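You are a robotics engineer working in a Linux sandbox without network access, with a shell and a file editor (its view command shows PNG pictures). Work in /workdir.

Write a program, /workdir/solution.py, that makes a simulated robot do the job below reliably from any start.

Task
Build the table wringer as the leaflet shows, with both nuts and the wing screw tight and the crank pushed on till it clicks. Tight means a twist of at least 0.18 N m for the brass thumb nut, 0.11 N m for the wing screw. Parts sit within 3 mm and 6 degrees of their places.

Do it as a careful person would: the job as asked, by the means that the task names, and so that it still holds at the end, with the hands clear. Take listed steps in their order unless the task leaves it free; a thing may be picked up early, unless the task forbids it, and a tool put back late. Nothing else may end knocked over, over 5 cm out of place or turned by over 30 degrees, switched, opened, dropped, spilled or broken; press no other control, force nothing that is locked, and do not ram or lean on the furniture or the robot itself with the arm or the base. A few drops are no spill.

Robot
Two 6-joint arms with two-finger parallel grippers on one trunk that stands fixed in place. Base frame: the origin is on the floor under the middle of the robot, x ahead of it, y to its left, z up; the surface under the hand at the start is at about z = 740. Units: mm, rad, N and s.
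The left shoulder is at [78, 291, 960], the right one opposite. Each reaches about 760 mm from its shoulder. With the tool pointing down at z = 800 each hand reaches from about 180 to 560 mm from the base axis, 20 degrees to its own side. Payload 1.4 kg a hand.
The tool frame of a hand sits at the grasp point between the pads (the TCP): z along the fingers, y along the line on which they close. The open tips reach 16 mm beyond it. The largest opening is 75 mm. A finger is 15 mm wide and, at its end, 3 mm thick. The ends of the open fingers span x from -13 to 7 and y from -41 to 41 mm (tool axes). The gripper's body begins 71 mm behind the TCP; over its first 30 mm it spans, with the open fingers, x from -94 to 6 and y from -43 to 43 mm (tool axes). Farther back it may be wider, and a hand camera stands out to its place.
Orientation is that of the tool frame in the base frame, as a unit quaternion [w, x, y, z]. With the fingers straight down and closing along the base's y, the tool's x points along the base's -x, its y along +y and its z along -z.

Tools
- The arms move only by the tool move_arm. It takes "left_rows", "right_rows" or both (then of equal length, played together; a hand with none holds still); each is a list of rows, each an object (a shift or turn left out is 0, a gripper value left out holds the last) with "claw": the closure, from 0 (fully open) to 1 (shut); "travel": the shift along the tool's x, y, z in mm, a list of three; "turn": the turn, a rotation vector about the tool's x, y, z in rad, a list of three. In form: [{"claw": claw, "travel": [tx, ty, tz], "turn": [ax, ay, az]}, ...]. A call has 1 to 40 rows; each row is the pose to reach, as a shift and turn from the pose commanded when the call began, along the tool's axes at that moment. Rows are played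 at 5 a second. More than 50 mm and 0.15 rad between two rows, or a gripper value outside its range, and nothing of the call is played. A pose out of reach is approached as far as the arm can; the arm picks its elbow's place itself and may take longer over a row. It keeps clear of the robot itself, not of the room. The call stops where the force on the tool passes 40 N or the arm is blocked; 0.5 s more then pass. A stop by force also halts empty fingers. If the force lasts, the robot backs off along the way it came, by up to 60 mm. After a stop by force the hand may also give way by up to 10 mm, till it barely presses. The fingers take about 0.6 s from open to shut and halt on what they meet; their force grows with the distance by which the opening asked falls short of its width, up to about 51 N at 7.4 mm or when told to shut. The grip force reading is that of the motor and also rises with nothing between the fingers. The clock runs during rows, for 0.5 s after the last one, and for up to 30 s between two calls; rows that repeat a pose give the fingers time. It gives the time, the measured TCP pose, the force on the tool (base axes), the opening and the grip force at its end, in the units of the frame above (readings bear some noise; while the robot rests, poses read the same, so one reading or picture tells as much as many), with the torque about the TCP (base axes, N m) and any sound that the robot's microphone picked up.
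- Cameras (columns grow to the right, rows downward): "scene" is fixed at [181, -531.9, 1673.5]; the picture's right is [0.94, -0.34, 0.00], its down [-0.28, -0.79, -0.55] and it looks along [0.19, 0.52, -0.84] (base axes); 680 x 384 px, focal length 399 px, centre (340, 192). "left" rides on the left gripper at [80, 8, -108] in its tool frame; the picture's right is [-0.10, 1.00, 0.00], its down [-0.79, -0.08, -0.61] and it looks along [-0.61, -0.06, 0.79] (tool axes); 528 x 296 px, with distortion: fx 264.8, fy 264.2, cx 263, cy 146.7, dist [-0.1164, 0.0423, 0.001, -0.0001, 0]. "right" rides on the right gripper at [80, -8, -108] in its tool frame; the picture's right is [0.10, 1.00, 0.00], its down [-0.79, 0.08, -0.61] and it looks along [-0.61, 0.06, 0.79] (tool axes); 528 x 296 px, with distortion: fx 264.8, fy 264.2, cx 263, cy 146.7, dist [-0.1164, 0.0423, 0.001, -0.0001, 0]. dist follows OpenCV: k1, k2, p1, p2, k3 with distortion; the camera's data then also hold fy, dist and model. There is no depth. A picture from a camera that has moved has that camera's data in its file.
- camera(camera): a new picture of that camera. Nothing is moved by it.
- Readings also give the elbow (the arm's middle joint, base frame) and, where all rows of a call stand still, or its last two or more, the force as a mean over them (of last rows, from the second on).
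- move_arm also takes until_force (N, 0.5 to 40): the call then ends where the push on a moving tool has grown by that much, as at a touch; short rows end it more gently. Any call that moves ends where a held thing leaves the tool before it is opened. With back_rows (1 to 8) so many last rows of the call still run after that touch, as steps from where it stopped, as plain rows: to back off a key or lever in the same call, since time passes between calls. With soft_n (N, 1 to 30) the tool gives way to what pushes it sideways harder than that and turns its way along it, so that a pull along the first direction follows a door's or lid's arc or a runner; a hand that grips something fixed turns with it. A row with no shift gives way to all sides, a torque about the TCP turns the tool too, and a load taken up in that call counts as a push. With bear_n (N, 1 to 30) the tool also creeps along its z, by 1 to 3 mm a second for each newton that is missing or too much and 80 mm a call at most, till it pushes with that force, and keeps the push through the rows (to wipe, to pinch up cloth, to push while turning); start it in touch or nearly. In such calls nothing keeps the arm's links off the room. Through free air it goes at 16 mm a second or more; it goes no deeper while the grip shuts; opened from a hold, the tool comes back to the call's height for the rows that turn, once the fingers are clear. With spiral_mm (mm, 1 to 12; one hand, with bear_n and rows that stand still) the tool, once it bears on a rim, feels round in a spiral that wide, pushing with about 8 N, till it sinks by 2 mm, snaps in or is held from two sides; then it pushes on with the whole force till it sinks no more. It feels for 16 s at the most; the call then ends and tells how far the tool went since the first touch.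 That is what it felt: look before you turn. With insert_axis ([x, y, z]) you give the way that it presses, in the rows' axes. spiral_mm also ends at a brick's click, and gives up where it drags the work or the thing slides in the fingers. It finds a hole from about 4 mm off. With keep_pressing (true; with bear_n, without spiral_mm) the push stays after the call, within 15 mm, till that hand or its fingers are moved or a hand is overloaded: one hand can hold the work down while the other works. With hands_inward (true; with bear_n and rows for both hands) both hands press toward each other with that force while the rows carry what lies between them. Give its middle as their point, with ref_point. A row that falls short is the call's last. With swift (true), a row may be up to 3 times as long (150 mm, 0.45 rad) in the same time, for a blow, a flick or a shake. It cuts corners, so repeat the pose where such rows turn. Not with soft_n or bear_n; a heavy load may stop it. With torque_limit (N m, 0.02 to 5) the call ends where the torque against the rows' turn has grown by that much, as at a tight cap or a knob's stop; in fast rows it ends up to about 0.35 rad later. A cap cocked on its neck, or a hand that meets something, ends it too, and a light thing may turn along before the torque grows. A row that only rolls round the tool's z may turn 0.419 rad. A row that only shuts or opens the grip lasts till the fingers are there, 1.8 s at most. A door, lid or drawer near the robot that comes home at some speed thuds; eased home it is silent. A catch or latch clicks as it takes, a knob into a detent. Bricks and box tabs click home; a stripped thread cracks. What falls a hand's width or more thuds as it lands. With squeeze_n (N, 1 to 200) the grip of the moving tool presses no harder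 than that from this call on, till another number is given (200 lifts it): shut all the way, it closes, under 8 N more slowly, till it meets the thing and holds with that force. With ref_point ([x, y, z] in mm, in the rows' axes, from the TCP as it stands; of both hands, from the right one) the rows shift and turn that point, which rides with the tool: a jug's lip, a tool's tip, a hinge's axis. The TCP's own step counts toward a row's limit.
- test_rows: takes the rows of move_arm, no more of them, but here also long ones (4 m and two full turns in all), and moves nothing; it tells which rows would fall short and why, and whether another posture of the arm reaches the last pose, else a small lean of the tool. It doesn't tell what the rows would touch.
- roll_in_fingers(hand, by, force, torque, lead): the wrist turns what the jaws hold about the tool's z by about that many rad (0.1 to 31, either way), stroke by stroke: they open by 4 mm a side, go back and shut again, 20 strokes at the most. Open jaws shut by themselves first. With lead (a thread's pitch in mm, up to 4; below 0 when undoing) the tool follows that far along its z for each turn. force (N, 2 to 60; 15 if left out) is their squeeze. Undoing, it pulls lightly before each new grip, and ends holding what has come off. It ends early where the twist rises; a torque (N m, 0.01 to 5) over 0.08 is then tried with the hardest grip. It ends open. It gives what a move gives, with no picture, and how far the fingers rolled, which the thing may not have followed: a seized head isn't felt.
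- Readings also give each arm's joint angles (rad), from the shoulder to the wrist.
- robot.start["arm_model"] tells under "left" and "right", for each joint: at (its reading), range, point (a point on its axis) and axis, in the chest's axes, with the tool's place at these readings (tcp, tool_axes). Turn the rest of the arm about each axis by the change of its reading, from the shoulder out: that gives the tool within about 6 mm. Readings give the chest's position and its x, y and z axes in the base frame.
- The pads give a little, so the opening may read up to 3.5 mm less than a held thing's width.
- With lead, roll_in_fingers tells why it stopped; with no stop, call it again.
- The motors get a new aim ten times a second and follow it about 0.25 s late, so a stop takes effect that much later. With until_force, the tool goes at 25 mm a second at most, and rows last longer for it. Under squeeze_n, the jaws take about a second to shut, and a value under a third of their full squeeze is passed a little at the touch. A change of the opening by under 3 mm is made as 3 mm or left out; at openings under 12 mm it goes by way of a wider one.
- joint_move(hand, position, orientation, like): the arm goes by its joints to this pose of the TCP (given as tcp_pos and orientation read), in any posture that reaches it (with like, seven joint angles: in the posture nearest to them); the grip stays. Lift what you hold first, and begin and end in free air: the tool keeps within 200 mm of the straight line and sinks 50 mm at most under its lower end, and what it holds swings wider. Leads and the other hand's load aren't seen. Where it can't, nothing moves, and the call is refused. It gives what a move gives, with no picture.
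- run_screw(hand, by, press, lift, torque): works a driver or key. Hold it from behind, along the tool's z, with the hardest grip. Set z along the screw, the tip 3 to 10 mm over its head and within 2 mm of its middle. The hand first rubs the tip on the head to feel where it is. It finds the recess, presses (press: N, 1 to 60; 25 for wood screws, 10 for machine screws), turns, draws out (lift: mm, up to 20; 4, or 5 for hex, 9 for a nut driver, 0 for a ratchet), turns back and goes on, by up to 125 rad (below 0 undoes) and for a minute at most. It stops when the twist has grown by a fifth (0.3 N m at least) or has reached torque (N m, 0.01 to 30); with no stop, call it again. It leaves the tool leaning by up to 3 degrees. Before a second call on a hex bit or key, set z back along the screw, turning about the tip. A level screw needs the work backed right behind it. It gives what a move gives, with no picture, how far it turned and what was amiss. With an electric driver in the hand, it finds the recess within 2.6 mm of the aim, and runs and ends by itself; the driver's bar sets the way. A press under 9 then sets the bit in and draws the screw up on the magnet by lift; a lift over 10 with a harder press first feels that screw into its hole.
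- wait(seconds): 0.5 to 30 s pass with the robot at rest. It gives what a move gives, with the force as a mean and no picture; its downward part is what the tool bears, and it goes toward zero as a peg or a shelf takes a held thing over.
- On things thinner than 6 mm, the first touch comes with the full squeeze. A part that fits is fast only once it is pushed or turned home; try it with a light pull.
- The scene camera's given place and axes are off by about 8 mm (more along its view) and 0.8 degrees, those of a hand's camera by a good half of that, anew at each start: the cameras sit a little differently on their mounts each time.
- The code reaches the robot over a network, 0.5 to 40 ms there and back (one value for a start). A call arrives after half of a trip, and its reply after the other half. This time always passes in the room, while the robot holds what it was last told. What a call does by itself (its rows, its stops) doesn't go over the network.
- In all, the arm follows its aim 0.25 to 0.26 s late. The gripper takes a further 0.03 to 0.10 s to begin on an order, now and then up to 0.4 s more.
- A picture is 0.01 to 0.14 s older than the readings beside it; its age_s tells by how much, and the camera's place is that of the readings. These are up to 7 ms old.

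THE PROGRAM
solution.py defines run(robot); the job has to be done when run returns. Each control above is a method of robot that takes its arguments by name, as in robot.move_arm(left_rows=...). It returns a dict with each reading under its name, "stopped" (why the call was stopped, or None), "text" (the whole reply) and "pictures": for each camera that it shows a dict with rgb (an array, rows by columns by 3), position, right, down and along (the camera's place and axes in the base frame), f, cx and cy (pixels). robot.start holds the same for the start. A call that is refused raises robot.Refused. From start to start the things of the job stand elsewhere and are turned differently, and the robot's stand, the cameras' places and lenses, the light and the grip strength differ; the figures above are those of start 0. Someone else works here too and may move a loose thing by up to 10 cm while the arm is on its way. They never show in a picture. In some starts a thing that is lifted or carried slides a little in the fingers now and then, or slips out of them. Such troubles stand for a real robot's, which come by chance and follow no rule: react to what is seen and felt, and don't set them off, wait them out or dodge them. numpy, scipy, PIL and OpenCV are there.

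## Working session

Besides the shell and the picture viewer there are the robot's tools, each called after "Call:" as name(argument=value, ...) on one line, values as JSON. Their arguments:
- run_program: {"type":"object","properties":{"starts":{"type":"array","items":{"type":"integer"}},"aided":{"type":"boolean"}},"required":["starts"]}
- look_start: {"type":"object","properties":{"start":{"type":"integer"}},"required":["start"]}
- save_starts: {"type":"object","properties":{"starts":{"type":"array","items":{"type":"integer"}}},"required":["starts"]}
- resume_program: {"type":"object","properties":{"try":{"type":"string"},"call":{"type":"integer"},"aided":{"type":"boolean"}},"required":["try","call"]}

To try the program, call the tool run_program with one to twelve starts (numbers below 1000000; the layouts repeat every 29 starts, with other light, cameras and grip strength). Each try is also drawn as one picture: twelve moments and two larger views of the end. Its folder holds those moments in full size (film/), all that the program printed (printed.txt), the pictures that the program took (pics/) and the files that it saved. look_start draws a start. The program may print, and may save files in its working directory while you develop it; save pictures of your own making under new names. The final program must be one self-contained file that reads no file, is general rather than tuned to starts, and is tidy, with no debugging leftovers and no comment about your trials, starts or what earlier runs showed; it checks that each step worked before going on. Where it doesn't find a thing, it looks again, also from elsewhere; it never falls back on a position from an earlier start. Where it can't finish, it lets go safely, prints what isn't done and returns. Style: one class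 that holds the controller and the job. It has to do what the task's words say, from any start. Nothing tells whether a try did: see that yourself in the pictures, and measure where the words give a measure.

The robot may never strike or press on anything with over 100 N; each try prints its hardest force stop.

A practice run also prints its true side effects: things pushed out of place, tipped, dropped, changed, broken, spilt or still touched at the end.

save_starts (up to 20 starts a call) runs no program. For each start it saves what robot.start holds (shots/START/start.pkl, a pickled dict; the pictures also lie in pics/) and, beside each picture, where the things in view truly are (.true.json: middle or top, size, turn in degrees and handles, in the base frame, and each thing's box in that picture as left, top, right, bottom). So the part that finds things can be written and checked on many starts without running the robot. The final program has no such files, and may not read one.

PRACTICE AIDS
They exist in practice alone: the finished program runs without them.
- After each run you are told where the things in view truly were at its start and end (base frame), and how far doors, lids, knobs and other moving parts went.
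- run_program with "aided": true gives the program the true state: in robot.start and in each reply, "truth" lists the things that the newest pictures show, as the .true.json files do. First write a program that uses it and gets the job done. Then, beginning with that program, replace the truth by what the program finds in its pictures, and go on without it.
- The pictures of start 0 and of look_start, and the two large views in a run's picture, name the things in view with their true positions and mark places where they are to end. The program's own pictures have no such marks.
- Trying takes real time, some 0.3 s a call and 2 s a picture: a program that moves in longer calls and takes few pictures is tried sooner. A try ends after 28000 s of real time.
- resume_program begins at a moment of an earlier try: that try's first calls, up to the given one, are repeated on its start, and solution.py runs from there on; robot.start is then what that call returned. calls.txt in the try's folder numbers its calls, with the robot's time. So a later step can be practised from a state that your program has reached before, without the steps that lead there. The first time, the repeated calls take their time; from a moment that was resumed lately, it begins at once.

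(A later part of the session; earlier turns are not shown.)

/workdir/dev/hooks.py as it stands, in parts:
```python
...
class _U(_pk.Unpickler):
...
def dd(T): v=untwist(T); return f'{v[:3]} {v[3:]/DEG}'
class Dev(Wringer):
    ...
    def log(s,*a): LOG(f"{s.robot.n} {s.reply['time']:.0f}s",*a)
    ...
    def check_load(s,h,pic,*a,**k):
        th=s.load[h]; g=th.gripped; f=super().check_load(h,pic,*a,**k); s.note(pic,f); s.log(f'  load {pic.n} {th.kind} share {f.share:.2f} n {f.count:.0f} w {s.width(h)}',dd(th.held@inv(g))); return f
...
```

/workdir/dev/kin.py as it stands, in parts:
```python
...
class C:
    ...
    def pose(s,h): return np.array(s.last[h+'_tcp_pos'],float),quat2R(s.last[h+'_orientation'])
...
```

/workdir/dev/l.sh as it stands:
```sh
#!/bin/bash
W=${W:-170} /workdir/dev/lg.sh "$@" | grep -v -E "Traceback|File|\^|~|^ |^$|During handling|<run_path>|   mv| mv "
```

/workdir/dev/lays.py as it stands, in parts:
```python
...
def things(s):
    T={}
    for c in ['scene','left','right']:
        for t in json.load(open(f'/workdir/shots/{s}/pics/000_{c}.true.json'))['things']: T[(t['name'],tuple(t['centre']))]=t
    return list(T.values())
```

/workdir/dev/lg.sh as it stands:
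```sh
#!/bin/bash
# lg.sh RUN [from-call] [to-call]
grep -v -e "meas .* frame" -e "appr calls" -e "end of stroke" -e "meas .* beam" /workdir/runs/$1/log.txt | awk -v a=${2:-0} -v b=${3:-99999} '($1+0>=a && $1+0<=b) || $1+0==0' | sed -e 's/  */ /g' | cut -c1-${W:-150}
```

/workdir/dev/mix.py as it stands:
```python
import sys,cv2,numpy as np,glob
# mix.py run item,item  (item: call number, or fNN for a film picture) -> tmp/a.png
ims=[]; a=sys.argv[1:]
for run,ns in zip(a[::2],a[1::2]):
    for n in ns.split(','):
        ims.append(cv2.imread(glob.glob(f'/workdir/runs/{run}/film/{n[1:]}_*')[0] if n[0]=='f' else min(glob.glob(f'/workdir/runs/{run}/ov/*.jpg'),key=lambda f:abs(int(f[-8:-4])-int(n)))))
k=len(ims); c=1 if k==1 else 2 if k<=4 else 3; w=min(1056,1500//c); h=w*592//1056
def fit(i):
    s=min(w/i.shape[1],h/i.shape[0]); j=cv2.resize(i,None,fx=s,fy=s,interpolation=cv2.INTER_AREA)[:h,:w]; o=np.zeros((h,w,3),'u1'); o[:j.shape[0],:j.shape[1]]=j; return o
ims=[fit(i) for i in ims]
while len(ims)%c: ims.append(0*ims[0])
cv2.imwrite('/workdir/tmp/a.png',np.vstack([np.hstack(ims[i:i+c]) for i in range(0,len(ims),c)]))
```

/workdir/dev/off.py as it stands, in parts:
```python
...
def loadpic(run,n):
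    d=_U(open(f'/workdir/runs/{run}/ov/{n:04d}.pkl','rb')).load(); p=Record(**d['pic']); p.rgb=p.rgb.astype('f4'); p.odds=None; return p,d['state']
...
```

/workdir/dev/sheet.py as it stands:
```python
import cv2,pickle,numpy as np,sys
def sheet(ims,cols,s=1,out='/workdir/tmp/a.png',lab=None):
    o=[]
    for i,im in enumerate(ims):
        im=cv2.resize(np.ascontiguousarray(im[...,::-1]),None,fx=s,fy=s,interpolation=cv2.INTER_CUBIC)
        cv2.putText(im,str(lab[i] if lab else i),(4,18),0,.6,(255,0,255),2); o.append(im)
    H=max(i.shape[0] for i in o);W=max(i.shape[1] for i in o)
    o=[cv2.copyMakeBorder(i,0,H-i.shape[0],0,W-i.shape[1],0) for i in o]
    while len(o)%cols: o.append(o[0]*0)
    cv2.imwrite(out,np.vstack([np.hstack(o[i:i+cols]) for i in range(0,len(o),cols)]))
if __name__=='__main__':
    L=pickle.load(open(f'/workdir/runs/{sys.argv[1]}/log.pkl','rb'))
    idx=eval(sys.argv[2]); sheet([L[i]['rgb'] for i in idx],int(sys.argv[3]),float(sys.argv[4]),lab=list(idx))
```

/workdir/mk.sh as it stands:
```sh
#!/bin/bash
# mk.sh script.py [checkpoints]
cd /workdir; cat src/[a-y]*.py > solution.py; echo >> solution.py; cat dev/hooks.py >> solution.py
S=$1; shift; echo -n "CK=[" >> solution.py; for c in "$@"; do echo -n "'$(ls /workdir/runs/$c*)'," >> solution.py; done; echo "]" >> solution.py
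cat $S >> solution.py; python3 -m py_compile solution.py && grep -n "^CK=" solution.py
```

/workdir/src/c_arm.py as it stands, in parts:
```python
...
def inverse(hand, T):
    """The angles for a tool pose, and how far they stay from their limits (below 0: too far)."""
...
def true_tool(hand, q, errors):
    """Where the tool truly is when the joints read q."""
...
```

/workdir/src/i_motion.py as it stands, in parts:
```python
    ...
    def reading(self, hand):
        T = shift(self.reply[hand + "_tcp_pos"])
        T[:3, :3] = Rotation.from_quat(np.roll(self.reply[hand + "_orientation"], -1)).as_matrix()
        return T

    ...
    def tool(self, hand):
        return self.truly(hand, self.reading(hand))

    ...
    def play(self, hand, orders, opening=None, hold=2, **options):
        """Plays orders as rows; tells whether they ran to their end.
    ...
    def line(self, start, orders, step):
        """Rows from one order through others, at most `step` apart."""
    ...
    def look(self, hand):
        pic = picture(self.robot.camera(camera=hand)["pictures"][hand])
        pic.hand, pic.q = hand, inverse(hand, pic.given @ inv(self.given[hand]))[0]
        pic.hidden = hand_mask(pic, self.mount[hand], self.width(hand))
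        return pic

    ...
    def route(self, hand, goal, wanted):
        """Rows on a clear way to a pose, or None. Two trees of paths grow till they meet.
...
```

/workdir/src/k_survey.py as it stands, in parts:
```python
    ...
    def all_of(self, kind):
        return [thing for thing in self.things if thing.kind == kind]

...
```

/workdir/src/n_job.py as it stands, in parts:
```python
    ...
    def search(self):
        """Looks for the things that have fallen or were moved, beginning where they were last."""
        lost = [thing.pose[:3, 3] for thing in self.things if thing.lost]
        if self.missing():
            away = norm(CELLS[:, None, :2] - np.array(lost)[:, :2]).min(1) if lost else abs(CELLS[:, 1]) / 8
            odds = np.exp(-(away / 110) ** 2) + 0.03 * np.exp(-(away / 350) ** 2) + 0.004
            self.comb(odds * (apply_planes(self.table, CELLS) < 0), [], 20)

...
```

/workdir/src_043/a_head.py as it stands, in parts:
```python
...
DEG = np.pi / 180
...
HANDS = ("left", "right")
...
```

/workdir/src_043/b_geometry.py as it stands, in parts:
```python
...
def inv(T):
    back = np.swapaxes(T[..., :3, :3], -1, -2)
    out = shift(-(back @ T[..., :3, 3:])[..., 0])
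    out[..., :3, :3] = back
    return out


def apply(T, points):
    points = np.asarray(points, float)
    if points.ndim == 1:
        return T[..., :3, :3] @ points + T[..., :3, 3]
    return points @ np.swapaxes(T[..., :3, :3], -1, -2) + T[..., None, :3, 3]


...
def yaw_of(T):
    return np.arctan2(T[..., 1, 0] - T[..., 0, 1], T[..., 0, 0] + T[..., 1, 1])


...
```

View /workdir/tmp/a.png

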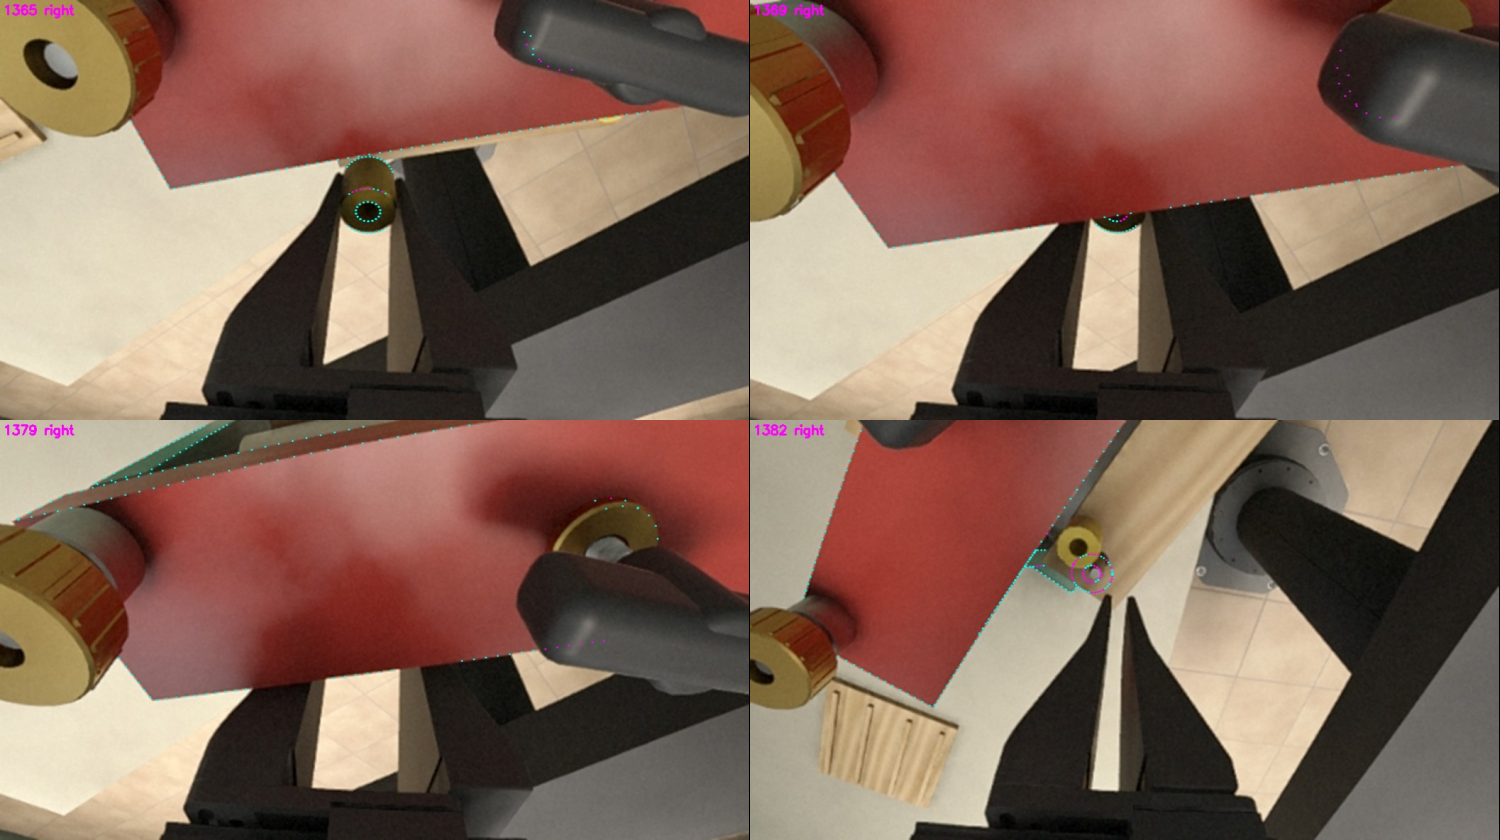

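```bash
cd /workdir; grep -n -E "INSTALL board|stopped|SETBACK" runs/045_start273/log.txt | cut -c1-150 | tail -32; cat dev/s14.py; cat runs/046_start273/log.txt | cut -c1-200 | tail -30
```

```text
52:114 232s   > move_arm | stops so far: 1, the hardest at 50 N stopped in row 4 (right hand): the force on the tool passed its limit at 50 N (the rea
378:612 1189s   > move_arm | the right tool went since the first touch: [-0.1, 0.8, -43.2] stops so far: 1, the hardest at 50 N stopped in row 1 (righ
526:878 1642s   > move_arm | stops so far: 1, the hardest at 50 N stopped in row 3 (right hand): the torque grew by the amount asked; the commanded po
577:990 1899s   > move_arm | stops so far: 1, the hardest at 50 N stopped in row 13 (right hand): the torque grew by the amount asked; the commanded p
669:1184 2286s   > move_arm | stops so far: 1, the hardest at 50 N stopped in row 7 (right hand): the torque grew by the amount asked; the commanded p
672:1192 2294s INSTALL board [ 0.  57.6 88. ]
700:1232 2354s INSTALL board [  0.  -57.6  88. ]
797:1376 2594s   > move_arm | the right tool went since the first touch: [5.4, -7.5, -18.2] stops so far: 1, the hardest at 50 N stopped in row 1 (rig
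814:1388 2612s SETBACK the guide does not sit in its place
990:1790 3700s SETBACK the guide is not where it was
def script(s):
    st=_U(open('/workdir/runs/045_start273/ov/0110.pkl','rb')).load()['state']
    s.things=st['things']; s.errors=st['errors']; s.frame=s.things[0]; s.cov=st['cov'].astype('f8'); s.reply=s.robot.start
    b=[t for t in s.things if t.hand][0]; s.load['right']=b; s.opening['right']=0
    for h in HANDS: s.order[h]=s.reading(h)
    H=s.all_of('holder')[0]
    s.log('holder',H.pose[:3,3],'board',(s.tool('right')@b.held)[:3,3],round(yaw_of(s.tool('right')@b.held)/DEG))
    st2=_U(open('/workdir/runs/045_start273/ov/0112.pkl','rb')).load()['pic']
    goal=true_tool('right',st2['q'],s.errors['right']); s.log('goal',goal[:3,3],(goal@b.held)[:3,3],round(yaw_of(goal@b.held)/DEG))
    rows=s.route('right',goal,22)
    def gp(T):
        P=apply(T@b.held,skin('board',5)); c,r=s.balls('right',T[None],49)
        return distance(H.model,apply(inv(H.pose),P)).min().round(),(distance(H.model,apply(inv(H.pose),c[0]))-r).min().round(),(P[:,2].min()-TABLE).round()
    for k in range(0,len(rows),2):
        s.play('right',rows[k:k+2],hold=0)
        s.log(k,'plan',gp(s.truly('right',rows[k:k+2][-1])),'real',gp(s.tool('right')),dd(inv(s.order['right'])@s.reading('right')),s.reply['right_force'])
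        s.check_load('right',s.look('right'))
        im=s.robot.camera(camera='scene')['pictures']['scene']['rgb']; cv2.imwrite(f'sc{k:02d}.png',np.asarray(im)[...,::-1])
44 222s holder [ 511.  -427.6  740. ] board [ 584.3 -397.4  792.7] -89
44 222s goal [ 417.1 -365.4  813.5] [ 404.6 -361.7  795.2] -16
45 224s 0 plan (np.float32(33.0), np.float64(24.0), np.float64(51.0)) real (np.float32(37.0), np.float64(24.0), np.float64(61.0)) [-7.9 -3.6 -4.4] [ 0.7 -1.8  0.7] [-10.0, 0.9, 2.7]
46 224s   load 46 board share 0.87 n 128 w 48.7 [-0.1  0.1  2. ] [0.3 0.1 0.1]
48 225s 2 plan (np.float32(30.0), np.float64(24.0), np.float64(50.0)) real (np.float32(44.0), np.float64(24.0), np.float64(71.0)) [-19.8   1.   -3.5] [ 0.8 -5.6  1.8] [3.8, 2.4, 8.0]
49 225s   load 49 board share 0.92 n 121 w 49.0 [0.6 0.1 1.4] [ 0.6 -5.1 -0. ]
51 227s 4 plan (np.float32(30.0), np.float64(24.0), np.float64(60.0)) real (np.float32(25.0), np.float64(24.0), np.float64(57.0)) [ 3.3 -8.3  1.1] [2.8 0.1 0.5] [9.5, 0.4, -2.6]
52 227s   load 52 board share 0.95 n 119 w 49.0 [ 0.1  0.  -0.1] [ 0.1 -0.2 -0.1]
54 228s 6 plan (np.float32(31.0), np.float64(24.0), np.float64(65.0)) real (np.float32(27.0), np.float64(24.0), np.float64(62.0)) [ 3.6 -6.6 -0.6] [2.5 0.9 0.8] [7.5, 0.5, -2.7]
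55 228s   load 55 board share 0.91 n 119 w 49.0 [ 0.   0.  -0.1] [-0.  -0.3  0. ]
57 229s 8 plan (np.float32(35.0), np.float64(24.0), np.float64(72.0)) real (np.float32(30.0), np.float64(24.0), np.float64(68.0)) [ 4.8 -6.2 -1.3] [2.3 1.3 0.6] [6.8, 0.0, -2.0]
58 229s   load 58 board share 0.93 n 119 w 49.0 [ 0.   0.1 -0. ] [-0.1 -0.3 -0. ]
60 230s 10 plan (np.float32(42.0), np.float64(24.0), np.float64(78.0)) real (np.float32(37.0), np.float64(24.0), np.float64(74.0)) [ 6.3 -5.1 -2.3] [2.2 1.7 1. ] [5.4, 0.4, -3.0]
61 230s   load 61 board share 0.87 n 119 w 49.0 [ 0.  0. -0.] [-0.1 -0.3  0. ]
63 231s 12 plan (np.float32(29.0), np.float64(24.0), np.float64(53.0)) real (np.float32(23.0), np.float64(24.0), np.float64(54.0)) [ 8.8 -3.7 -4.1] [1.4 2.7 1. ] [5.4, -1.4, -3.9]
64 231s   load 64 board share 0.89 n 119 w 49.0 [-0.   0.1  0. ] [-0.1 -0.3 -0. ]
66 232s 14 plan (np.float32(27.0), np.float64(24.0), np.float64(43.0)) real (np.float32(26.0), np.float64(24.0), np.float64(44.0)) [ 7.7 -3.3 -4.1] [1.  2.4 0.9] [4.2, -1.2, -3.6]
67 232s   load 67 board share 0.94 n 119 w 49.0 [-0.   0.2  0. ] [-0.1 -0.3 -0. ]
```

```bash
cd /workdir; cat src/d_shapes.py | sed -n 1,125p; sed -n '/^def seek/,/^def /p' src/f_picture.py
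```

```text
# ---------------------------------------------------------------------------------------------
# Solid models, made of convex pieces that are drawn out along an axis.

AXES = {"z": np.eye(3), "x": np.array([[0, 0, 1.0], [1, 0, 0], [0, 1, 0]]),
        "y": np.array([[1.0, 0, 0], [0, 0, 1], [0, 1, 0]])}


def prism(outline, axis, low, high, stuff):
    """A convex outline, given in the two other axes, drawn out from low to high."""
    A, (low, high) = AXES[axis], sorted((low, high))
    a, b = (np.c_[outline, np.full(len(outline), end)] @ A.T for end in (low, high))
    N = unit(np.cross(np.roll(a, -1, 0) - a, A[:, 2]))
    N *= np.sign(((a - a.mean(0)) * N).sum(1))[:, None]
    planes = np.r_[np.c_[N, (N * a).sum(1)], [np.r_[A[:, 2], high], np.r_[-A[:, 2], -low]]]
    lines = np.r_[np.stack([a, np.roll(a, -1, 0)], 1), np.stack([b, np.roll(b, -1, 0)], 1),
                  np.stack([a, b], 1)]
    return Record(planes=planes, lines=lines, round=None, stuff=stuff, corners=np.r_[a, b])


def box(x0, x1, y0, y1, z0, z1, stuff):
    return prism([(x0, y0), (x1, y0), (x1, y1), (x0, y1)], "z", z0, z1, stuff)


def rod(centre, axis, low, high, radius, stuff, end_radius=None):
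    """A cylinder, or a cone if its radius at the high end differs."""
    A, r0, r1 = AXES[axis], radius, end_radius or radius
    a, b = A @ (*centre, low), A @ (*centre, high)
    t = np.arange(24) * 15 * DEG
    out = np.c_[np.cos(t), np.sin(t), 0 * t] @ A.T
    N = unit(out + A[:, 2] * (r0 - r1) / (high - low))
    planes = np.r_[np.c_[N, (N * (a + out * r0 * 0.996)).sum(1)],
                   [np.r_[A[:, 2], high], np.r_[-A[:, 2], -low]]]
    return Record(planes=planes, lines=[], round=(a, b, r0, r1, A), stuff=stuff,
                  corners=np.r_[a + out * r0, b + out * r1])


def hole(centre, z, radius):
    return rod(centre, "z", z - 0.01, z + 0.02, radius, "hole")


def along(a, b, step):
    """Evenly spaced points of a line, and its direction at each."""
    count = int(norm(b - a) / step + 0.43)
    return (a + np.outer((np.arange(count) + 0.5) / max(count, 1), b - a),
            np.tile(unit(b - a), (count, 1)))


def solid(pieces, step=3.0, rocking=0.0):
    """A model with edge points `step` apart; where it lies, it may rock about its own z."""
    edges = [along(a, b, step) for piece in pieces for a, b in piece.lines]
    for a, b, r0, r1, A in (piece.round for piece in pieces if piece.round):
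        for centre, r in ((a, r0), (b, r1)):
            count = max(12, int(2 * np.pi * r / step))
            t = (np.arange(count) + 0.3) * 2 * np.pi / count
            edges.append((centre + r * np.c_[np.cos(t), np.sin(t), 0 * t] @ A.T,
                          np.c_[-np.sin(t), np.cos(t), 0 * t] @ A.T))
    middles = np.array([(p.corners.max(0) + p.corners.min(0)) / 2 for p in pieces])
    corners = np.concatenate([p.corners for p in pieces])
    low, high = corners.min(0), corners.max(0)
    return Record(pieces=pieces, step=step, corners=corners, low=low, high=high,
                  middle=(low + high) / 2, radius=norm(high - low) / 2, field=None,
                  slack=np.diag([0] * 5 + [rocking ** 2]),
                  points=np.concatenate([e[0] for e in edges]),
                  directions=np.concatenate([e[1] for e in edges]),
                  stuffs=np.array([p.stuff for p in pieces] + [""]), middles=middles,
                  radii=np.array([norm(p.corners - m).max() for p, m in zip(pieces, middles)]))


def edge_points(model, eye):
    """Points and directions of all edges, with the outlines of round pieces as seen from eye."""
    edges = [(model.points, model.directions)]
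    for a, b, r0, r1, A in (piece.round for piece in model.pieces if piece.round):
        e = (eye - a) @ A
        cosine = (r0 + (r1 - r0) * e[2] / norm(b - a)) / max(np.hypot(e[0], e[1]), 1e-6)
        for side in (1, -1) if abs(cosine) < 1 else ():
            t = np.arctan2(e[1], e[0]) + side * np.arccos(cosine)
            out = A @ (np.cos(t), np.sin(t), 0)
            edges.append(along(a + out * r0, b + out * r1, model.step))
    return np.concatenate([e[0] for e in edges]), np.concatenate([e[1] for e in edges])


def cast(model, eye, rays):
    """For each ray the depth of its first hit (in ray lengths), the stuff and the normal there."""
    depth, first = np.full(len(rays), np.inf), np.full(len(rays), -1)
    normals = np.zeros((len(rays), 3))
    to = model.middles - eye
    near = (to * to).sum(1) - (unit(rays) @ to.T) ** 2 < model.radii ** 2
    for k in np.flatnonzero(near.any(0)):
        i, planes = np.flatnonzero(near[:, k]), model.pieces[k].planes
        slope = rays[i] @ planes[:, :3].T
        slope[abs(slope) < 1e-9] = 1e-9
        t = (planes[:, 3] - planes[:, :3] @ eye) / slope
        enter = np.where(slope < 0, t, -np.inf)
        t0 = enter.max(1)
        hit = (t0 < np.where(slope > 0, t, np.inf).min(1)) & (t0 > 0) & (t0 < depth[i])
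        depth[i[hit]], first[i[hit]] = t0[hit], k
        normals[i[hit]] = planes[enter[hit].argmax(1), :3]
    return depth, model.stuffs[first], normals


FAR = 64.0


def distance(model, points):
    """How far points (in the model's axes) are from it, up to FAR; below 0 inside."""
    cell = 2.5 if model.radius < 200 else 8.0
    origin = model.low - FAR
    if model.field is None:
        size = np.ceil((model.high + FAR - origin) / cell).astype(int) + 1
        model.field = np.full(size, FAR, "f4")
        for piece in model.pieces:
            first = ((piece.corners.min(0) - FAR - origin) / cell).astype(int)
            last = ((piece.corners.max(0) + FAR - origin) / cell).astype(int) + 1
            window = tuple(slice(a, b) for a, b in zip(first, last))
            cells = [(o + cell * i).astype("f4") for o, i in zip(origin, np.ogrid[window])]
            gaps = [sum(n * c for n, c in zip(plane, cells) if abs(n) > 1e-9) - plane[3]
                    for plane in piece.planes]
            side, end = gaps[0], np.maximum(gaps[-1], gaps[-2])
            for gap in gaps[1:-2]:
                side = np.maximum(side, gap)
            gap = np.where((side > 0) & (end > 0), np.hypot(side, end), np.maximum(side, end))
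            model.field[window] = np.minimum(model.field[window], gap)
    return map_coordinates(model.field, ((points - origin) / cell).T, order=1, cval=FAR)


def seek(pic, model, T, motions, spread, others=()):
    """The best fit of a model that may have made any of some motions, in its own axes."""
    edges = visible_edges(pic, model, T, others)
    if len(edges.points) < 8:
        return fit_edges(pic, model, T, spread, others)
    points = apply(T @ motions, edges.points)
    pixels, aside, fits = project(pic, points), 1.5 * edges.normals, []
    step = norm(sample(pic.rgb, pixels + aside) - sample(pic.rgb, pixels - aside))
    score = (np.minimum(step, 40) * in_view(pic, points)) @ edges.weights
    for _ in range(3):
        best = score.argmax()
        fits.append(fit_edges(pic, model, T @ motions[best], spread, others))
        score[norm(pixels - pixels[best]).mean(1) < 4] = 0
    return max(fits, key=lambda fit: fit.share * min(fit.count / edges.weights.sum() + 0.3, 1))


# The edges of a finger that its own camera sees: both ends (x, y beyond the pad, z), the number
# of points, and on which side the finger lies.
FINGER_EDGES = (((6.55, 2.7, 15.7), (6.56, 7.5, -11.5), 8, 1),
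                ((6.56, 7.5, -11.5), (6.76, 23.1, -49.3), 14, 1),
                ((6.3, 0.1, 15.7), (-4.4, 0.1, 15.6), 4, -1),
                ((-4.4, 0.1, 15.6), (-17.0, 0.1, 1.7), 8, -1),
                ((-17.0, 0.1, 1.7), (-40.4, 1.7, -24.3), 10, -1))


def finger_edges(pic, mounts, width):
```

```bash
cd /workdir; cat > tmp/q.py <<'E'
exec(open('/workdir/dev/off.py').read())
p,st=loadpic('045_start273',110)
for t in st['things']: print(t.kind,t.pose[:3,3],round(yaw_of(t.pose)/DEG),t.hand,t.lost)
E
OMP_NUM_THREADS=1 python3 tmp/q.py; W=170 dev/l.sh 045_start273 40 135 | cut -c1-170; ls runs/046_start273 runs/046_start273/ov; python3 - <<'E'
import cv2,numpy as np
R='/workdir/runs/046_start273/'
A=[cv2.resize(cv2.imread(R+f'sc{k:02d}.png')[90:300,380:640],None,fx=2.4,fy=2.4,interpolation=cv2.INTER_CUBIC) for k in (0,2,4)]
B=[cv2.resize(cv2.imread(R+f'ov/{k:04d}.jpg'),(624,350)) for k in (46,49,52)]
cv2.imwrite('/workdir/tmp/a.png',np.vstack([np.hstack(A),np.hstack(B)]))
E
```

```text
frame [577.66 -92.9  740.  ] -97 None False
leaflet [789.29 -73.27 740.  ] 0 None False
beam [ 445.88 -599.4   740.  ] 166 None False
spring [519.1 420.7 740. ] 90 None False
wooden roller [567.88 228.24 770.  ] -107 None False
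pan [404.22 397.57 740.  ] 106 None False
top roller [645.79 202.62 770.  ] 73 None False
board [ 582.3  -397.91  740.  ] 91 right False
crank [ 378.71 -450.14  751.9 ] -119 None False
board [ 719.38 -420.38  740.  ] 25 None False
holder [ 511.02 -427.6   740.  ] 0 None False
nut [ 454.65 -239.35  740.  ] 0 None False
bearing [372.57 240.4  740.  ] 121 None False
collar [453.76  84.88 740.  ] 0 None False
guide [ 683.22 -259.71  740.  ] 0 None False
block [ 411.09 -178.05  740.  ] 139 None False
bearing [439.33 247.26 740.  ] 74 None False
block [ 389.26 -260.87  740.  ] 84 None False
guide [ 638.61 -587.52  740.  ] 0 None False
nut [ 477.19 -316.45  740.  ] 0 None False
screw [ 536.31 -575.76  747.8 ] 150 None False
collar [ 720.82 -138.67  740.  ] 0 None False
cradle [607.25 215.87 740.  ] -107 None False
44 57s CK survey cpu 50 rss 361
44 57s walks 1145 (10.3, [(1, -45), (1, 35), (1, -40), (-1, 25)], ['beam', 'spring', 'board', 'nut', 'block', 'block'], array([407., -80.]), -122)
44 57s PLAN pan left cost 5.6 tilt 38 lean 0 at [-20. 48.6 13. ] [403.7 397.5 740. ] -> [406.8 -79.8 762. ] cpu 0.6
44 57s PLAN wooden roller left cost 3.0 tilt 0 lean 0 at [-40. 0. -5.] [567.9 228.2 770. ] -> [406.8 -79.8 820. ] cpu 1.6
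44 57s PLAN top roller left cost 4.7 tilt 0 lean 0 at [0. 0. 3.] [645.8 202.6 770. ] -> [406.8 -79.8 864. ] cpu 0.8
44 57s next_walk cpu 56
44 57s PLAN spring left cost 2.2 tilt 30 lean 0 at [ 1.5 0. 16.4] [467.7 -78.4 740. ] -> [520. 420. 740.] cpu 0.1
47 94s meas 47 spring share 0.96 n 114 sur 1 [-1.6 -2.3 2.4] [-0.2 0.2 0.1]
51 100s shut 11.5 [-5.2, 5.0, 1.5]
53 102s load 53 spring share 1.00 n 56 w 11.5 [-0.2 -0.1 -0.4] [ 0.2 0.7 -0.3]
53 102s route cpu 1.0 rows None
56 114s load 56 spring share 1.00 n 55 w 11.5 [ 0. -0.1 -0.2] [ 0.2 0.3 -0.3]
61 120s meas 61 spring share 1.00 n 110 sur 2 [0.7 1.5 1.8] [-0.2 -0.1 -0.2]
61 120s PLAN beam right cost 2.0 tilt 10 lean 0 at [ 0.3 0. 10. ] [395. -16.8 740. ] -> [ 445. -600. 740.] cpu 0.1
67 138s shut 54.0 [6.7, 5.0, 4.0]
69 139s load 69 beam share 0.98 n 172 w 54.0 [-1.9 0. 0. ] [-0.1 -0.2 -0.3]
69 139s route cpu 1.5 rows None
71 148s load 71 beam share 0.98 n 172 w 54.0 [-1.9 0. 0.1] [-0.1 -0.2 -0.3]
76 155s TUG board right press [ 575.6 -317.6 740. ] way [ -0. -60. 0.] z [ 14. -22. -97.] y [85. 53. 0.] reach 0.189 tip [-20.6 11.7 20.4]
78 167s meas 78 board share 0.99 n 153 sur 5 [-1. -2.3 -2.1] [ 0.2 -0. -0.1]
88 181s meas 88 board share 1.00 n 147 sur 0 [ 0.1 0.1 -0.5] [ 0. -0. -0.]
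88 181s tugged to [ 586.7 -374.7 740. ] 92
88 181s TUG board right shove [ 586.7 -374.7 740. ] way [ -7.8 -29. 0. ] z [ 15. 48. -87.] y [-95. 30. 0.] reach 0.165 tip [100.2 -0.4 5.8]
91 190s meas 91 board share 0.97 n 88 sur 7 [ 4.3 3.9 -1.3] [ 0.2 -0.1 0.3]
98 200s RECOVER
102 207s meas 100 board share 0.93 n 177 sur 1 [-0.5 -0.6 -1.2] [ 0.1 -0. -0. ]
102 207s meas 102 board share 0.97 n 225 sur 1 [ 0.3 -0.2 -0.7] [ 0.1 -0. -0. ]
102 207s tugged to [ 578.7 -396.9 740. ] 92
102 207s PLAN board right cost 4.4 tilt 45 lean 0 at [19.6 0. 10.9] [ 578.7 -396.9 740. ] -> [ 400. -360. 740.] cpu 0.1
105 215s meas 105 board share 0.95 n 102 sur 7 [-1.8 -4.4 0.1] [-0.1 0.1 -0.5]
108 221s shut 48.7 [-11.7, 0.8, 3.8]
110 222s load 110 board share 0.82 n 128 w 48.7 [-0. 0.1 1.8] [0.4 0.2 0. ]
110 222s route cpu 1.4 rows None
112 228s load 112 board share 0.75 n 118 w 49.0 [-0.8 0.1 4.5] [ 0.2 -14.9 0.1]
114 232s > move_arm | stops so far: 1, the hardest at 50 N stopped in row 4 (right hand): the force on the tool passed its limit at 50 N (the readings are from after the 
117 235s meas 117 board share 0.21 n 81 sur 6 BAD [-1.1 7.9 0.4] [0. 0.1 0.1]
117 235s PLAN block right cost 2.2 tilt 30 lean 0 at [ 0. 0. 21.] [ 411.1 -178. 740. ] -> [370. 150. 740.] cpu 0.0
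119 239s meas 119 block share 0.92 n 136 sur 1 [ 1.3 -0.7 0.8] [-0.1 0. 0. ]
123 244s shut 24.2 [-2.6, -1.3, 3.8]
125 246s load 125 block share 0.98 n 102 w 24.2 [-0.3 -0. 0.3] [ 0.1 -0.2 -0.1]
125 246s route cpu 1.3 rows None
127 251s load 127 block share 0.97 n 101 w 24.2 [ 0. -0. 0.2] [ 0.1 -0.5 -0.1]
132 258s meas 132 block share 0.96 n 134 sur 4 [1.7 1.5 2.4] [-0.3 -0.1 0. ]
132 258s PLAN block right cost 2.0 tilt 10 lean 0 at [ 0. 0. 21.] [ 389.5 -260.8 740. ] -> [340. 90. 740.] cpu 0.0
135 263s meas 135 block share 0.98 n 122 sur 1 [ 0.9 -0. 0.6] [-0.1 -0. -0.3]
runs/046_start273:
calls.txt
film
film.png
log.txt
ov
pics
printed.txt
sc00.png
sc02.png
sc04.png
sc06.png
sc08.png
sc10.png
sc12.png
sc14.png
solution.py

runs/046_start273/ov:
0046.jpg
0046.pkl
0049.jpg
0049.pkl
0052.jpg
0052.pkl
0055.jpg
0055.pkl
0058.jpg
0058.pkl
0061.jpg
0061.pkl
0064.jpg
0064.pkl
0067.jpg
0067.pkl
```

View /workdir/tmp/a.png

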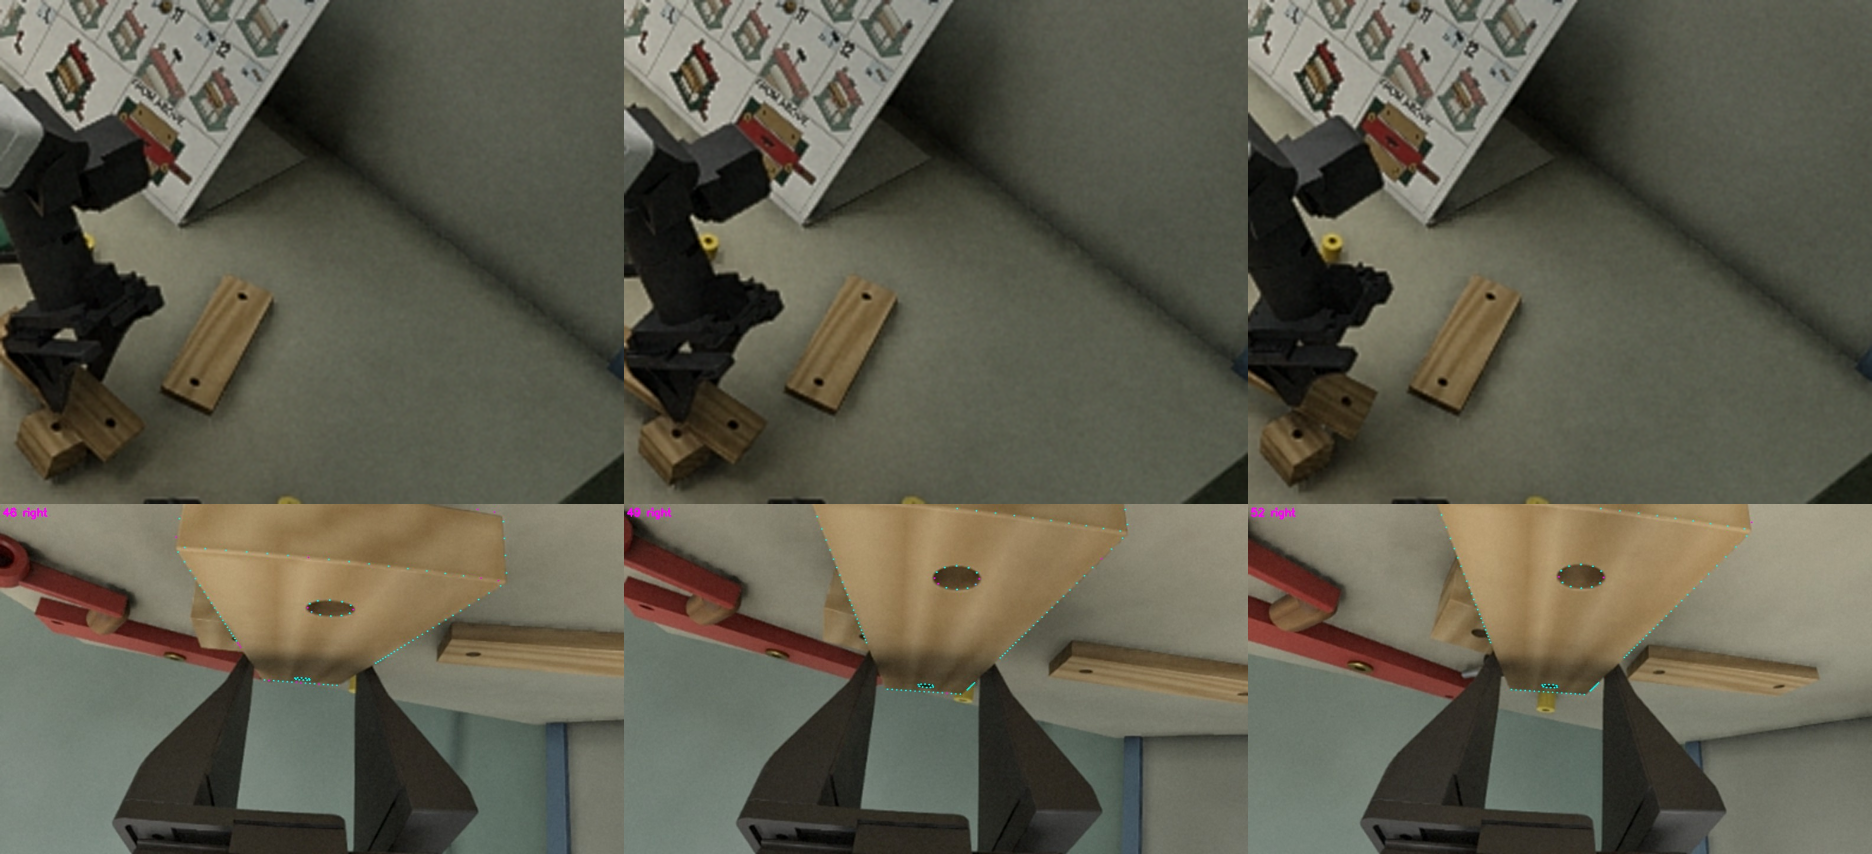

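```bash
cd /workdir; python3 dev/mix.py 045_start273 105,110,112,117; W=170 dev/l.sh 043_start244 40 175 | grep -E "PLAN|TUG|tugged|stop|load|RECOVER|holder" | cut -c1-170
```

```text
grep: /workdir/runs/043_start244/log.txt: No such file or directory
```

View /workdir/tmp/a.png

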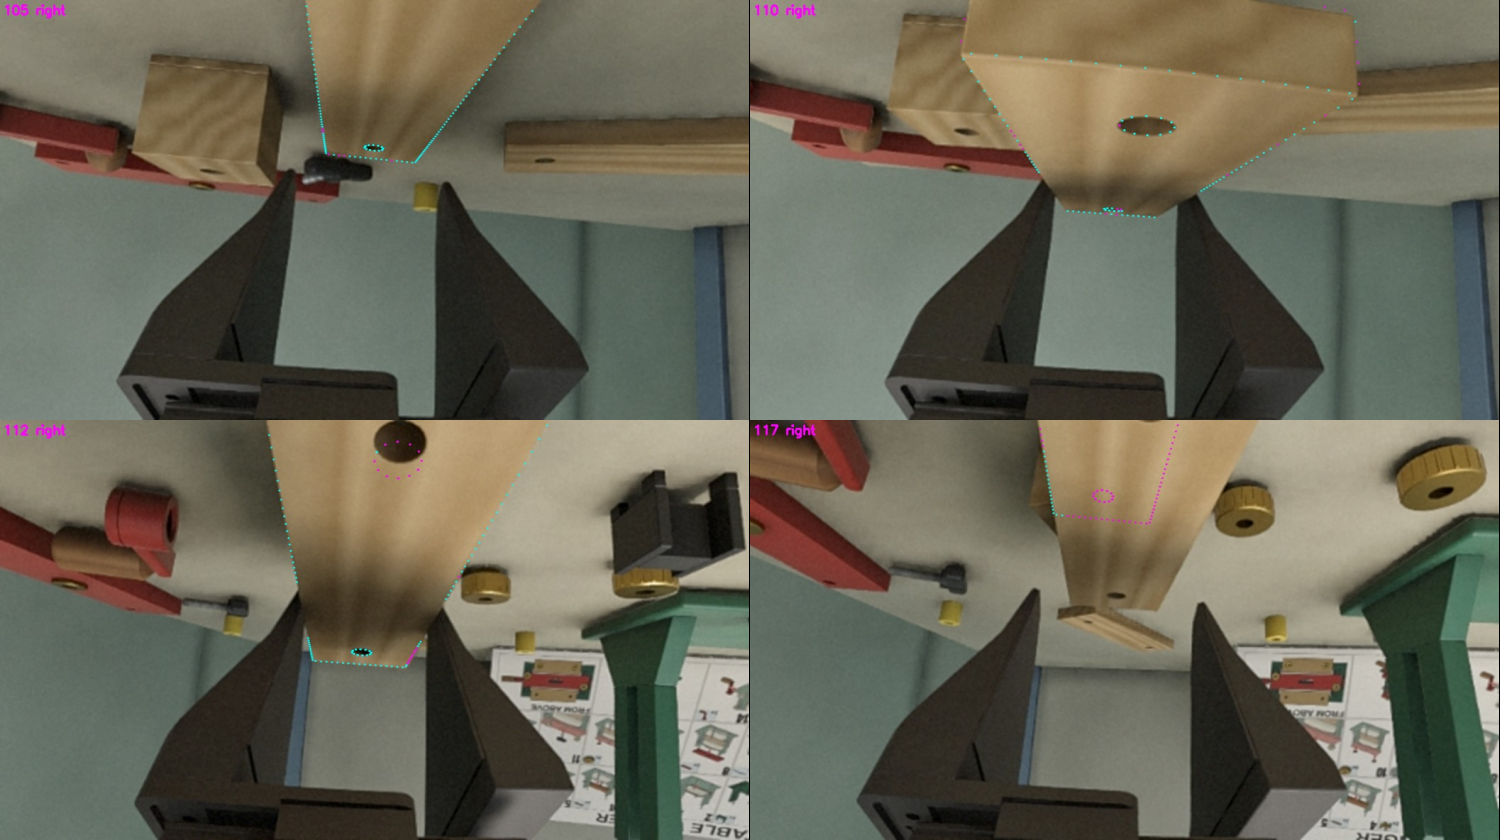

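```bash
cd /workdir; cat > tmp/piv.py <<'E'
import re,glob,collections,numpy as np
R=[]
for f in sorted(glob.glob('/workdir/runs/0[34]*_start*/log.txt')):
    if int(f.split('/')[3][:3])<36: continue
    plan=None; cur=None; plans=[]
    for l in open(f):
        m=re.search(r'PLAN (.*?) (left|right) cost \S+ tilt (\S+) lean (\S+) at \[(.*?)\]',l)
        if m:
            n=l.split()[0]
            if not(plan and plan[0]==n and plan[1]==m[1]): plan=(n,m[1],int(m[3]),int(m[4]),[float(x) for x in m[5].split()])
            continue
        if ' shut ' in l and plan: cur=[f.split('/')[3],l.split()[0],*plan[1:],0,0]; R.append(cur)
        m=re.search(r'load \d+ (.*?) share (\S+) n (\d+) w \S+ \[(.*?)\] \[(.*?)\]',l)
        if m and cur and m[1]==cur[2]:
            a=float(m[5].split()[1])
            if float(m[2])>.6 and abs(a)>abs(cur[6]): cur[6]=a
            if float(m[2])<.5 and int(m[3])>40: cur[7]=1
D=collections.defaultdict(list)
for r in R:
    if r[2] in('board','beam','pan','spring','wooden roller','top roller','crank'): D[r[2],round(abs(r[5][0])/20)*20,'flat' if abs(r[3])>=38 else 'steep',abs(r[4])>0].append(r)
for k in sorted(D):
    a=np.array([abs(r[6]) for r in D[k]]); print(k,len(a),'>4:',(a>4).sum(),'lost',sum(r[7] for r in D[k]),[(r[0][:3]+r[0][9:],r[1],r[6]) for r in D[k] if abs(r[6])>4][:5])
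E
python3 tmp/piv.py
```

```text
('beam', 0, 'flat', False) 12 >4: 0 lost 0 []
('beam', 0, 'steep', False) 67 >4: 0 lost 0 []
('beam', 20, 'flat', False) 9 >4: 0 lost 1 []
('beam', 20, 'steep', False) 40 >4: 1 lost 0 [('041156', '515', 4.1)]
('board', 0, 'flat', False) 2 >4: 0 lost 0 []
('board', 0, 'flat', True) 3 >4: 0 lost 0 []
('board', 0, 'steep', False) 22 >4: 1 lost 0 [('044244', '107', -16.3)]
('board', 0, 'steep', True) 25 >4: 0 lost 0 []
('board', 20, 'flat', False) 3 >4: 1 lost 0 [('045273', '108', -14.9)]
('board', 20, 'steep', False) 3 >4: 0 lost 1 []
('board', 20, 'steep', True) 24 >4: 0 lost 0 []
('board', 40, 'flat', False) 7 >4: 0 lost 0 []
('board', 40, 'steep', False) 45 >4: 1 lost 0 [('043223', '1155', -4.6)]
('crank', 20, 'steep', False) 34 >4: 1 lost 0 [('045284', '1199', 4.9)]
('pan', 0, 'flat', False) 3 >4: 0 lost 1 []
('pan', 0, 'steep', False) 26 >4: 5 lost 1 [('03678', '190', -27.3), ('040112', '117', -30.4), ('040112', '155', -26.5), ('040112', '194', -27.6), ('040119', '139', -24.3)]
('pan', 20, 'flat', False) 1 >4: 0 lost 1 []
('pan', 20, 'steep', False) 22 >4: 4 lost 2 [('040112', '234', -21.6), ('041157', '298', -20.6), ('043226', '147', 21.9), ('043226', '240', -8.5)]
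('pan', 40, 'flat', False) 1 >4: 0 lost 0 []
('pan', 40, 'steep', False) 10 >4: 0 lost 0 []
('spring', 0, 'flat', False) 11 >4: 0 lost 0 []
('spring', 0, 'steep', False) 123 >4: 4 lost 0 [('045264', '930', -8.8), ('045264', '1029', 8.9), ('045264', '1291', 10.8), ('045264', '1394', 4.5)]
('top roller', 0, 'flat', False) 6 >4: 0 lost 0 []
('top roller', 0, 'steep', False) 81 >4: 1 lost 0 [('045272', '347', 9.8)]
('top roller', 20, 'flat', False) 8 >4: 0 lost 0 []
('top roller', 20, 'steep', False) 16 >4: 0 lost 0 []
('top roller', 40, 'steep', False) 2 >4: 0 lost 0 []
('wooden roller', 0, 'steep', False) 7 >4: 1 lost 0 [('03681', '293', 5.4)]
('wooden roller', 20, 'steep', False) 24 >4: 1 lost 1 [('041157', '472', 22.7)]
('wooden roller', 40, 'steep', False) 12 >4: 1 lost 0 [('043215', '439', 22.2)]
```

```bash
cd /workdir; cat > dev/s15.py <<'E'
def script(s):
    st=_U(open('/workdir/runs/045_start273/ov/0110.pkl','rb')).load()['state']
    s.things=st['things']; s.errors=st['errors']; s.frame=s.things[0]; s.cov=st['cov'].astype('f8'); s.reply=s.robot.start
    b=[t for t in s.things if t.hand][0]; s.load['right']=b; s.opening['right']=0
    for h in HANDS: s.order[h]=s.reading(h)
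    H=s.all_of('holder')[0]
    st2=_U(open('/workdir/runs/045_start273/ov/0112.pkl','rb')).load()['pic']
    goal=true_tool('right',st2['q'],s.errors['right'])
    rows=s.route('right',goal,22)
    rows=s.line(s.order['right'],rows[:5],7)
    np.set_printoptions(precision=2)
    for k,row in enumerate(rows):
        s.play('right',[row],hold=2)
        T=s.tool('right'); P=apply(T@b.held,b.model.corners[:4])
        s.log(k,'q',inverse('right',row)[0],np.array(s.reply['right_joint angles']),'\n    lag',dd(inv(s.order['right'])@s.reading('right')),s.reply['right_force'],s.reply['right_torque'],P.round().tolist())
        s.check_load('right',s.look('right'))
        if k%3==0:
            im=s.robot.camera(camera='scene')['pictures']['scene']['rgb']; cv2.imwrite(f'sc{k:02d}.png',np.asarray(im)[...,::-1])
E
./mk.sh dev/s15.py 045_start273/ck0044; cat src/c_arm.py | sed -n 1,126p
```

```text
3158:CK=['/workdir/runs/045_start273/ck0044_survey.pkl',]
# ---------------------------------------------------------------------------------------------
# The arm. Its six angles are: turret, shoulder, elbow, wrist pitch, wrist yaw and roll.

DOWN = np.diag([-1.0, 1.0, -1.0, 1.0])
WRIST_TO_TCP = np.array([-44.0, 0.0, -166.3])
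JOINT_LIMITS = np.array([1.7, 2.059, 2.9, 1.536, 1.536, 2.059])
UPPER_ARM, FOREARM, FOREARM_BEND = 264.0, np.hypot(245, 60), np.arctan2(60, 245)
LINK_MASSES = ((1.3, (0, 0, 140)), (1.0, (130, 0, 50)), (0.45, (10, 0, -55)),
               (0.4, (0, 0, -20)), (0.7, (-10, 0, -90)))

# The errors of an arm that the filter estimates, and how large they may be at first.
OFFSET, LOCAL, FLEX, STAND, TOOL = (slice(0, 6), slice(6, 12), slice(12, 16), slice(16, 21),
                                    slice(21, 26))
ARM_SPREAD = np.r_[np.array([1.2, 1.2, 1.2, 2.2, 2.2, 2.2]) * DEG, [0.1 * DEG] * 6,
                   np.array([0.1, 0.1, 0.3, 0.5]) * DEG, [7, 7, 5, 0.7 * DEG, 0.7 * DEG],
                   [1, 1, 1, 0.2 * DEG, 0.2 * DEG]]
ARM_USUAL = np.r_[np.zeros(12), np.array([0.05, 0.05, 0.3, 1.0]) * DEG, np.zeros(10)]


def shoulder(hand):
    return np.array([60.0, 300.0 * SIDE[hand], 960.0])


def links(hand, q):
    """The poses of the five links beyond the turret."""
    q = np.moveaxis(q, -1, 0)
    upper = shift(shoulder(hand)) @ spin("z", q[0]) @ shift(20, 0, 0) @ spin("y", q[1])
    fore = upper @ shift(0, 0, UPPER_ARM) @ spin("y", q[2] - np.pi / 2)
    pitch = fore @ shift(245, 0, 60) @ spin("y", q[3] - np.pi / 2)
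    yaw = pitch @ shift(0, 0, -74) @ spin("x", q[4])
    return [upper, fore, pitch, yaw, yaw @ spin("z", q[5])]


def forward(hand, q):
    return links(hand, q)[-1] @ shift(WRIST_TO_TCP) @ DOWN


def inverse(hand, T):
    """The angles for a tool pose, and how far they stay from their limits (below 0: too far)."""
    M = (T @ DOWN)[..., :3, :3]
    wrist = T[..., :3, 3] - M @ WRIST_TO_TCP - shoulder(hand)
    turret = np.arctan2(wrist[..., 1], wrist[..., 0])
    N = spin("z", -turret)[..., :3, :3] @ M
    yaw = -np.arcsin(np.clip(N[..., 1, 2], -1, 1))
    lean = np.arctan2(N[..., 0, 2], N[..., 2, 2])
    roll = np.arctan2(N[..., 1, 0], N[..., 1, 1])
    out = norm(wrist[..., :2]) - 20 + 74 * np.sin(lean)
    up = wrist[..., 2] + 74 * np.cos(lean)
    span = np.hypot(out, up)
    bend = np.arccos(np.clip((span ** 2 - UPPER_ARM ** 2 - FOREARM ** 2)
                             / (2 * UPPER_ARM * FOREARM), -1, 1))
    lift = np.arctan2(out, up) - np.arctan2(FOREARM * np.sin(bend),
                                            UPPER_ARM + FOREARM * np.cos(bend))
    elbow = bend + FOREARM_BEND
    pitch = lean + np.pi - lift - elbow
    q = np.stack([turret, lift, elbow, pitch, yaw, roll], -1)
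    return q, np.min([(JOINT_LIMITS - abs(q)).min(-1), lift + 1.2, (UPPER_ARM + FOREARM - span) / 150], 0)


def joint_span(a, b):
    """Roughly how far the hand goes between two postures."""
    return norm((a - b) * (330, 330, 300, 200, 170, 120))


def true_tool(hand, q, errors):
    """Where the tool truly is when the joints read q."""
    frames = links(hand, q)
    torques = []
    for joint, axis in enumerate((1, 1, 1, 0)):
        lever = sum(mass * (apply(T, centre) - frames[joint][..., :3, 3])
                    for T, (mass, centre) in zip(frames[joint:], LINK_MASSES[joint:]))
        torques.append((np.cross(lever, [0, 0, -9.81e-3]) * frames[joint][..., :3, axis]).sum(-1))
    bent = q + errors[..., OFFSET] + errors[..., LOCAL]
    bent[..., 1:5] += errors[..., FLEX] * np.stack(torques, -1)
    none = np.zeros(errors.shape[:-1] + (1,))
    stand = about(shoulder(hand), twist(np.concatenate([errors[..., STAND], none], -1)))
    return stand @ forward(hand, bent) @ twist(np.concatenate([errors[..., TOOL], none], -1))


def pointing(hand, x, y, z, yaw, tilt):
    """A tool pose; y and the yaw (degrees) count toward the hand's own side."""
    return flat(x, y * SIDE[hand], yaw * SIDE[hand] * DEG, z) @ spin("y", -tilt * DEG) @ DOWN


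PARKED = {hand: pointing(hand, 220, 520, 1020, 40, 10) for hand in HANDS}

# Cuts through a finger: place along the tool's z, reach along its -x, thickness.
FINGER = np.array([(16, -4.5, 2.8), (1, -17, 5.3), (-12, -29, 7.5), (-30, -48, 14.5),
                   (-50, -90, 23), (-65, -94, 29)])
FINGER_BACK = 6.5
CAMERA_MOUNT = {"left": (79.8, 7.9, -108.2, -0.4969, -0.5472, 1.602),
                "right": (79.8, -7.8, -107.0, -0.5339, -0.4835, 1.4159)}


def finger_cuts(width, side):
    """The four corners of each cut through one finger."""
    return np.array([[(x, side * (width / 2 + y), z) for x in (reach, FINGER_BACK) for y in (0, t)]
                     for z, reach, t in FINGER])


@lru_cache(None)
def hand_balls(hand, width):
    """The hand as balls (x, y, z, radius) in the tool's axes."""
    balls = []
    for z in (14.6, 10, 5, 0, -5, -11, -17, -24, -31, -39, -48, -56):
        reach, thick = (np.interp(-z, -FINGER[:, 0], FINGER[:, k]) for k in (1, 2))
        r = min(thick / 2, 9)
        for x in np.linspace(reach + r, FINGER_BACK - r, int((FINGER_BACK - reach) / (r + 2)) + 1):
            for y in {r, thick - r}:
                balls += [(x, side * (width / 2 + y), z, r) for side in (1, -1)]
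    balls += [(x, y, z, 9) for x in np.linspace(-85, -2, 7) for y in np.linspace(-40, 40, 7)
              for z in (-66, -78)]
    balls += [(-44, 0, z, 33) for z in (-105, -130, -155, -180)]
    eye = 8 * SIDE[hand]
    balls += [(x, eye * x / 80, -117, 9) for x in (0, 15, 30, 45, 60, 72)]
    balls.append((87, eye, -117, 21))
    return np.array(balls)


# Balls round the forearm and the wrist: link, centre and radius.
ARM_BALLS = [(1, (x, 0, 60), 40) for x in (40, 90, 140, 195)] + [
    (1, (245, 20, 60), 38), (1, (245, -20, 60), 38),
    (2, (0, 0, -35), 36), (2, (0, 0, -74), 36), (2, (35, 0, -74), 33), (2, (62, 0, -74), 33)] + [
    (2, (87, 20 * np.sin(a), 20 * np.cos(a) - 74), 14) for a in np.arange(8) * 45 * DEG]
```

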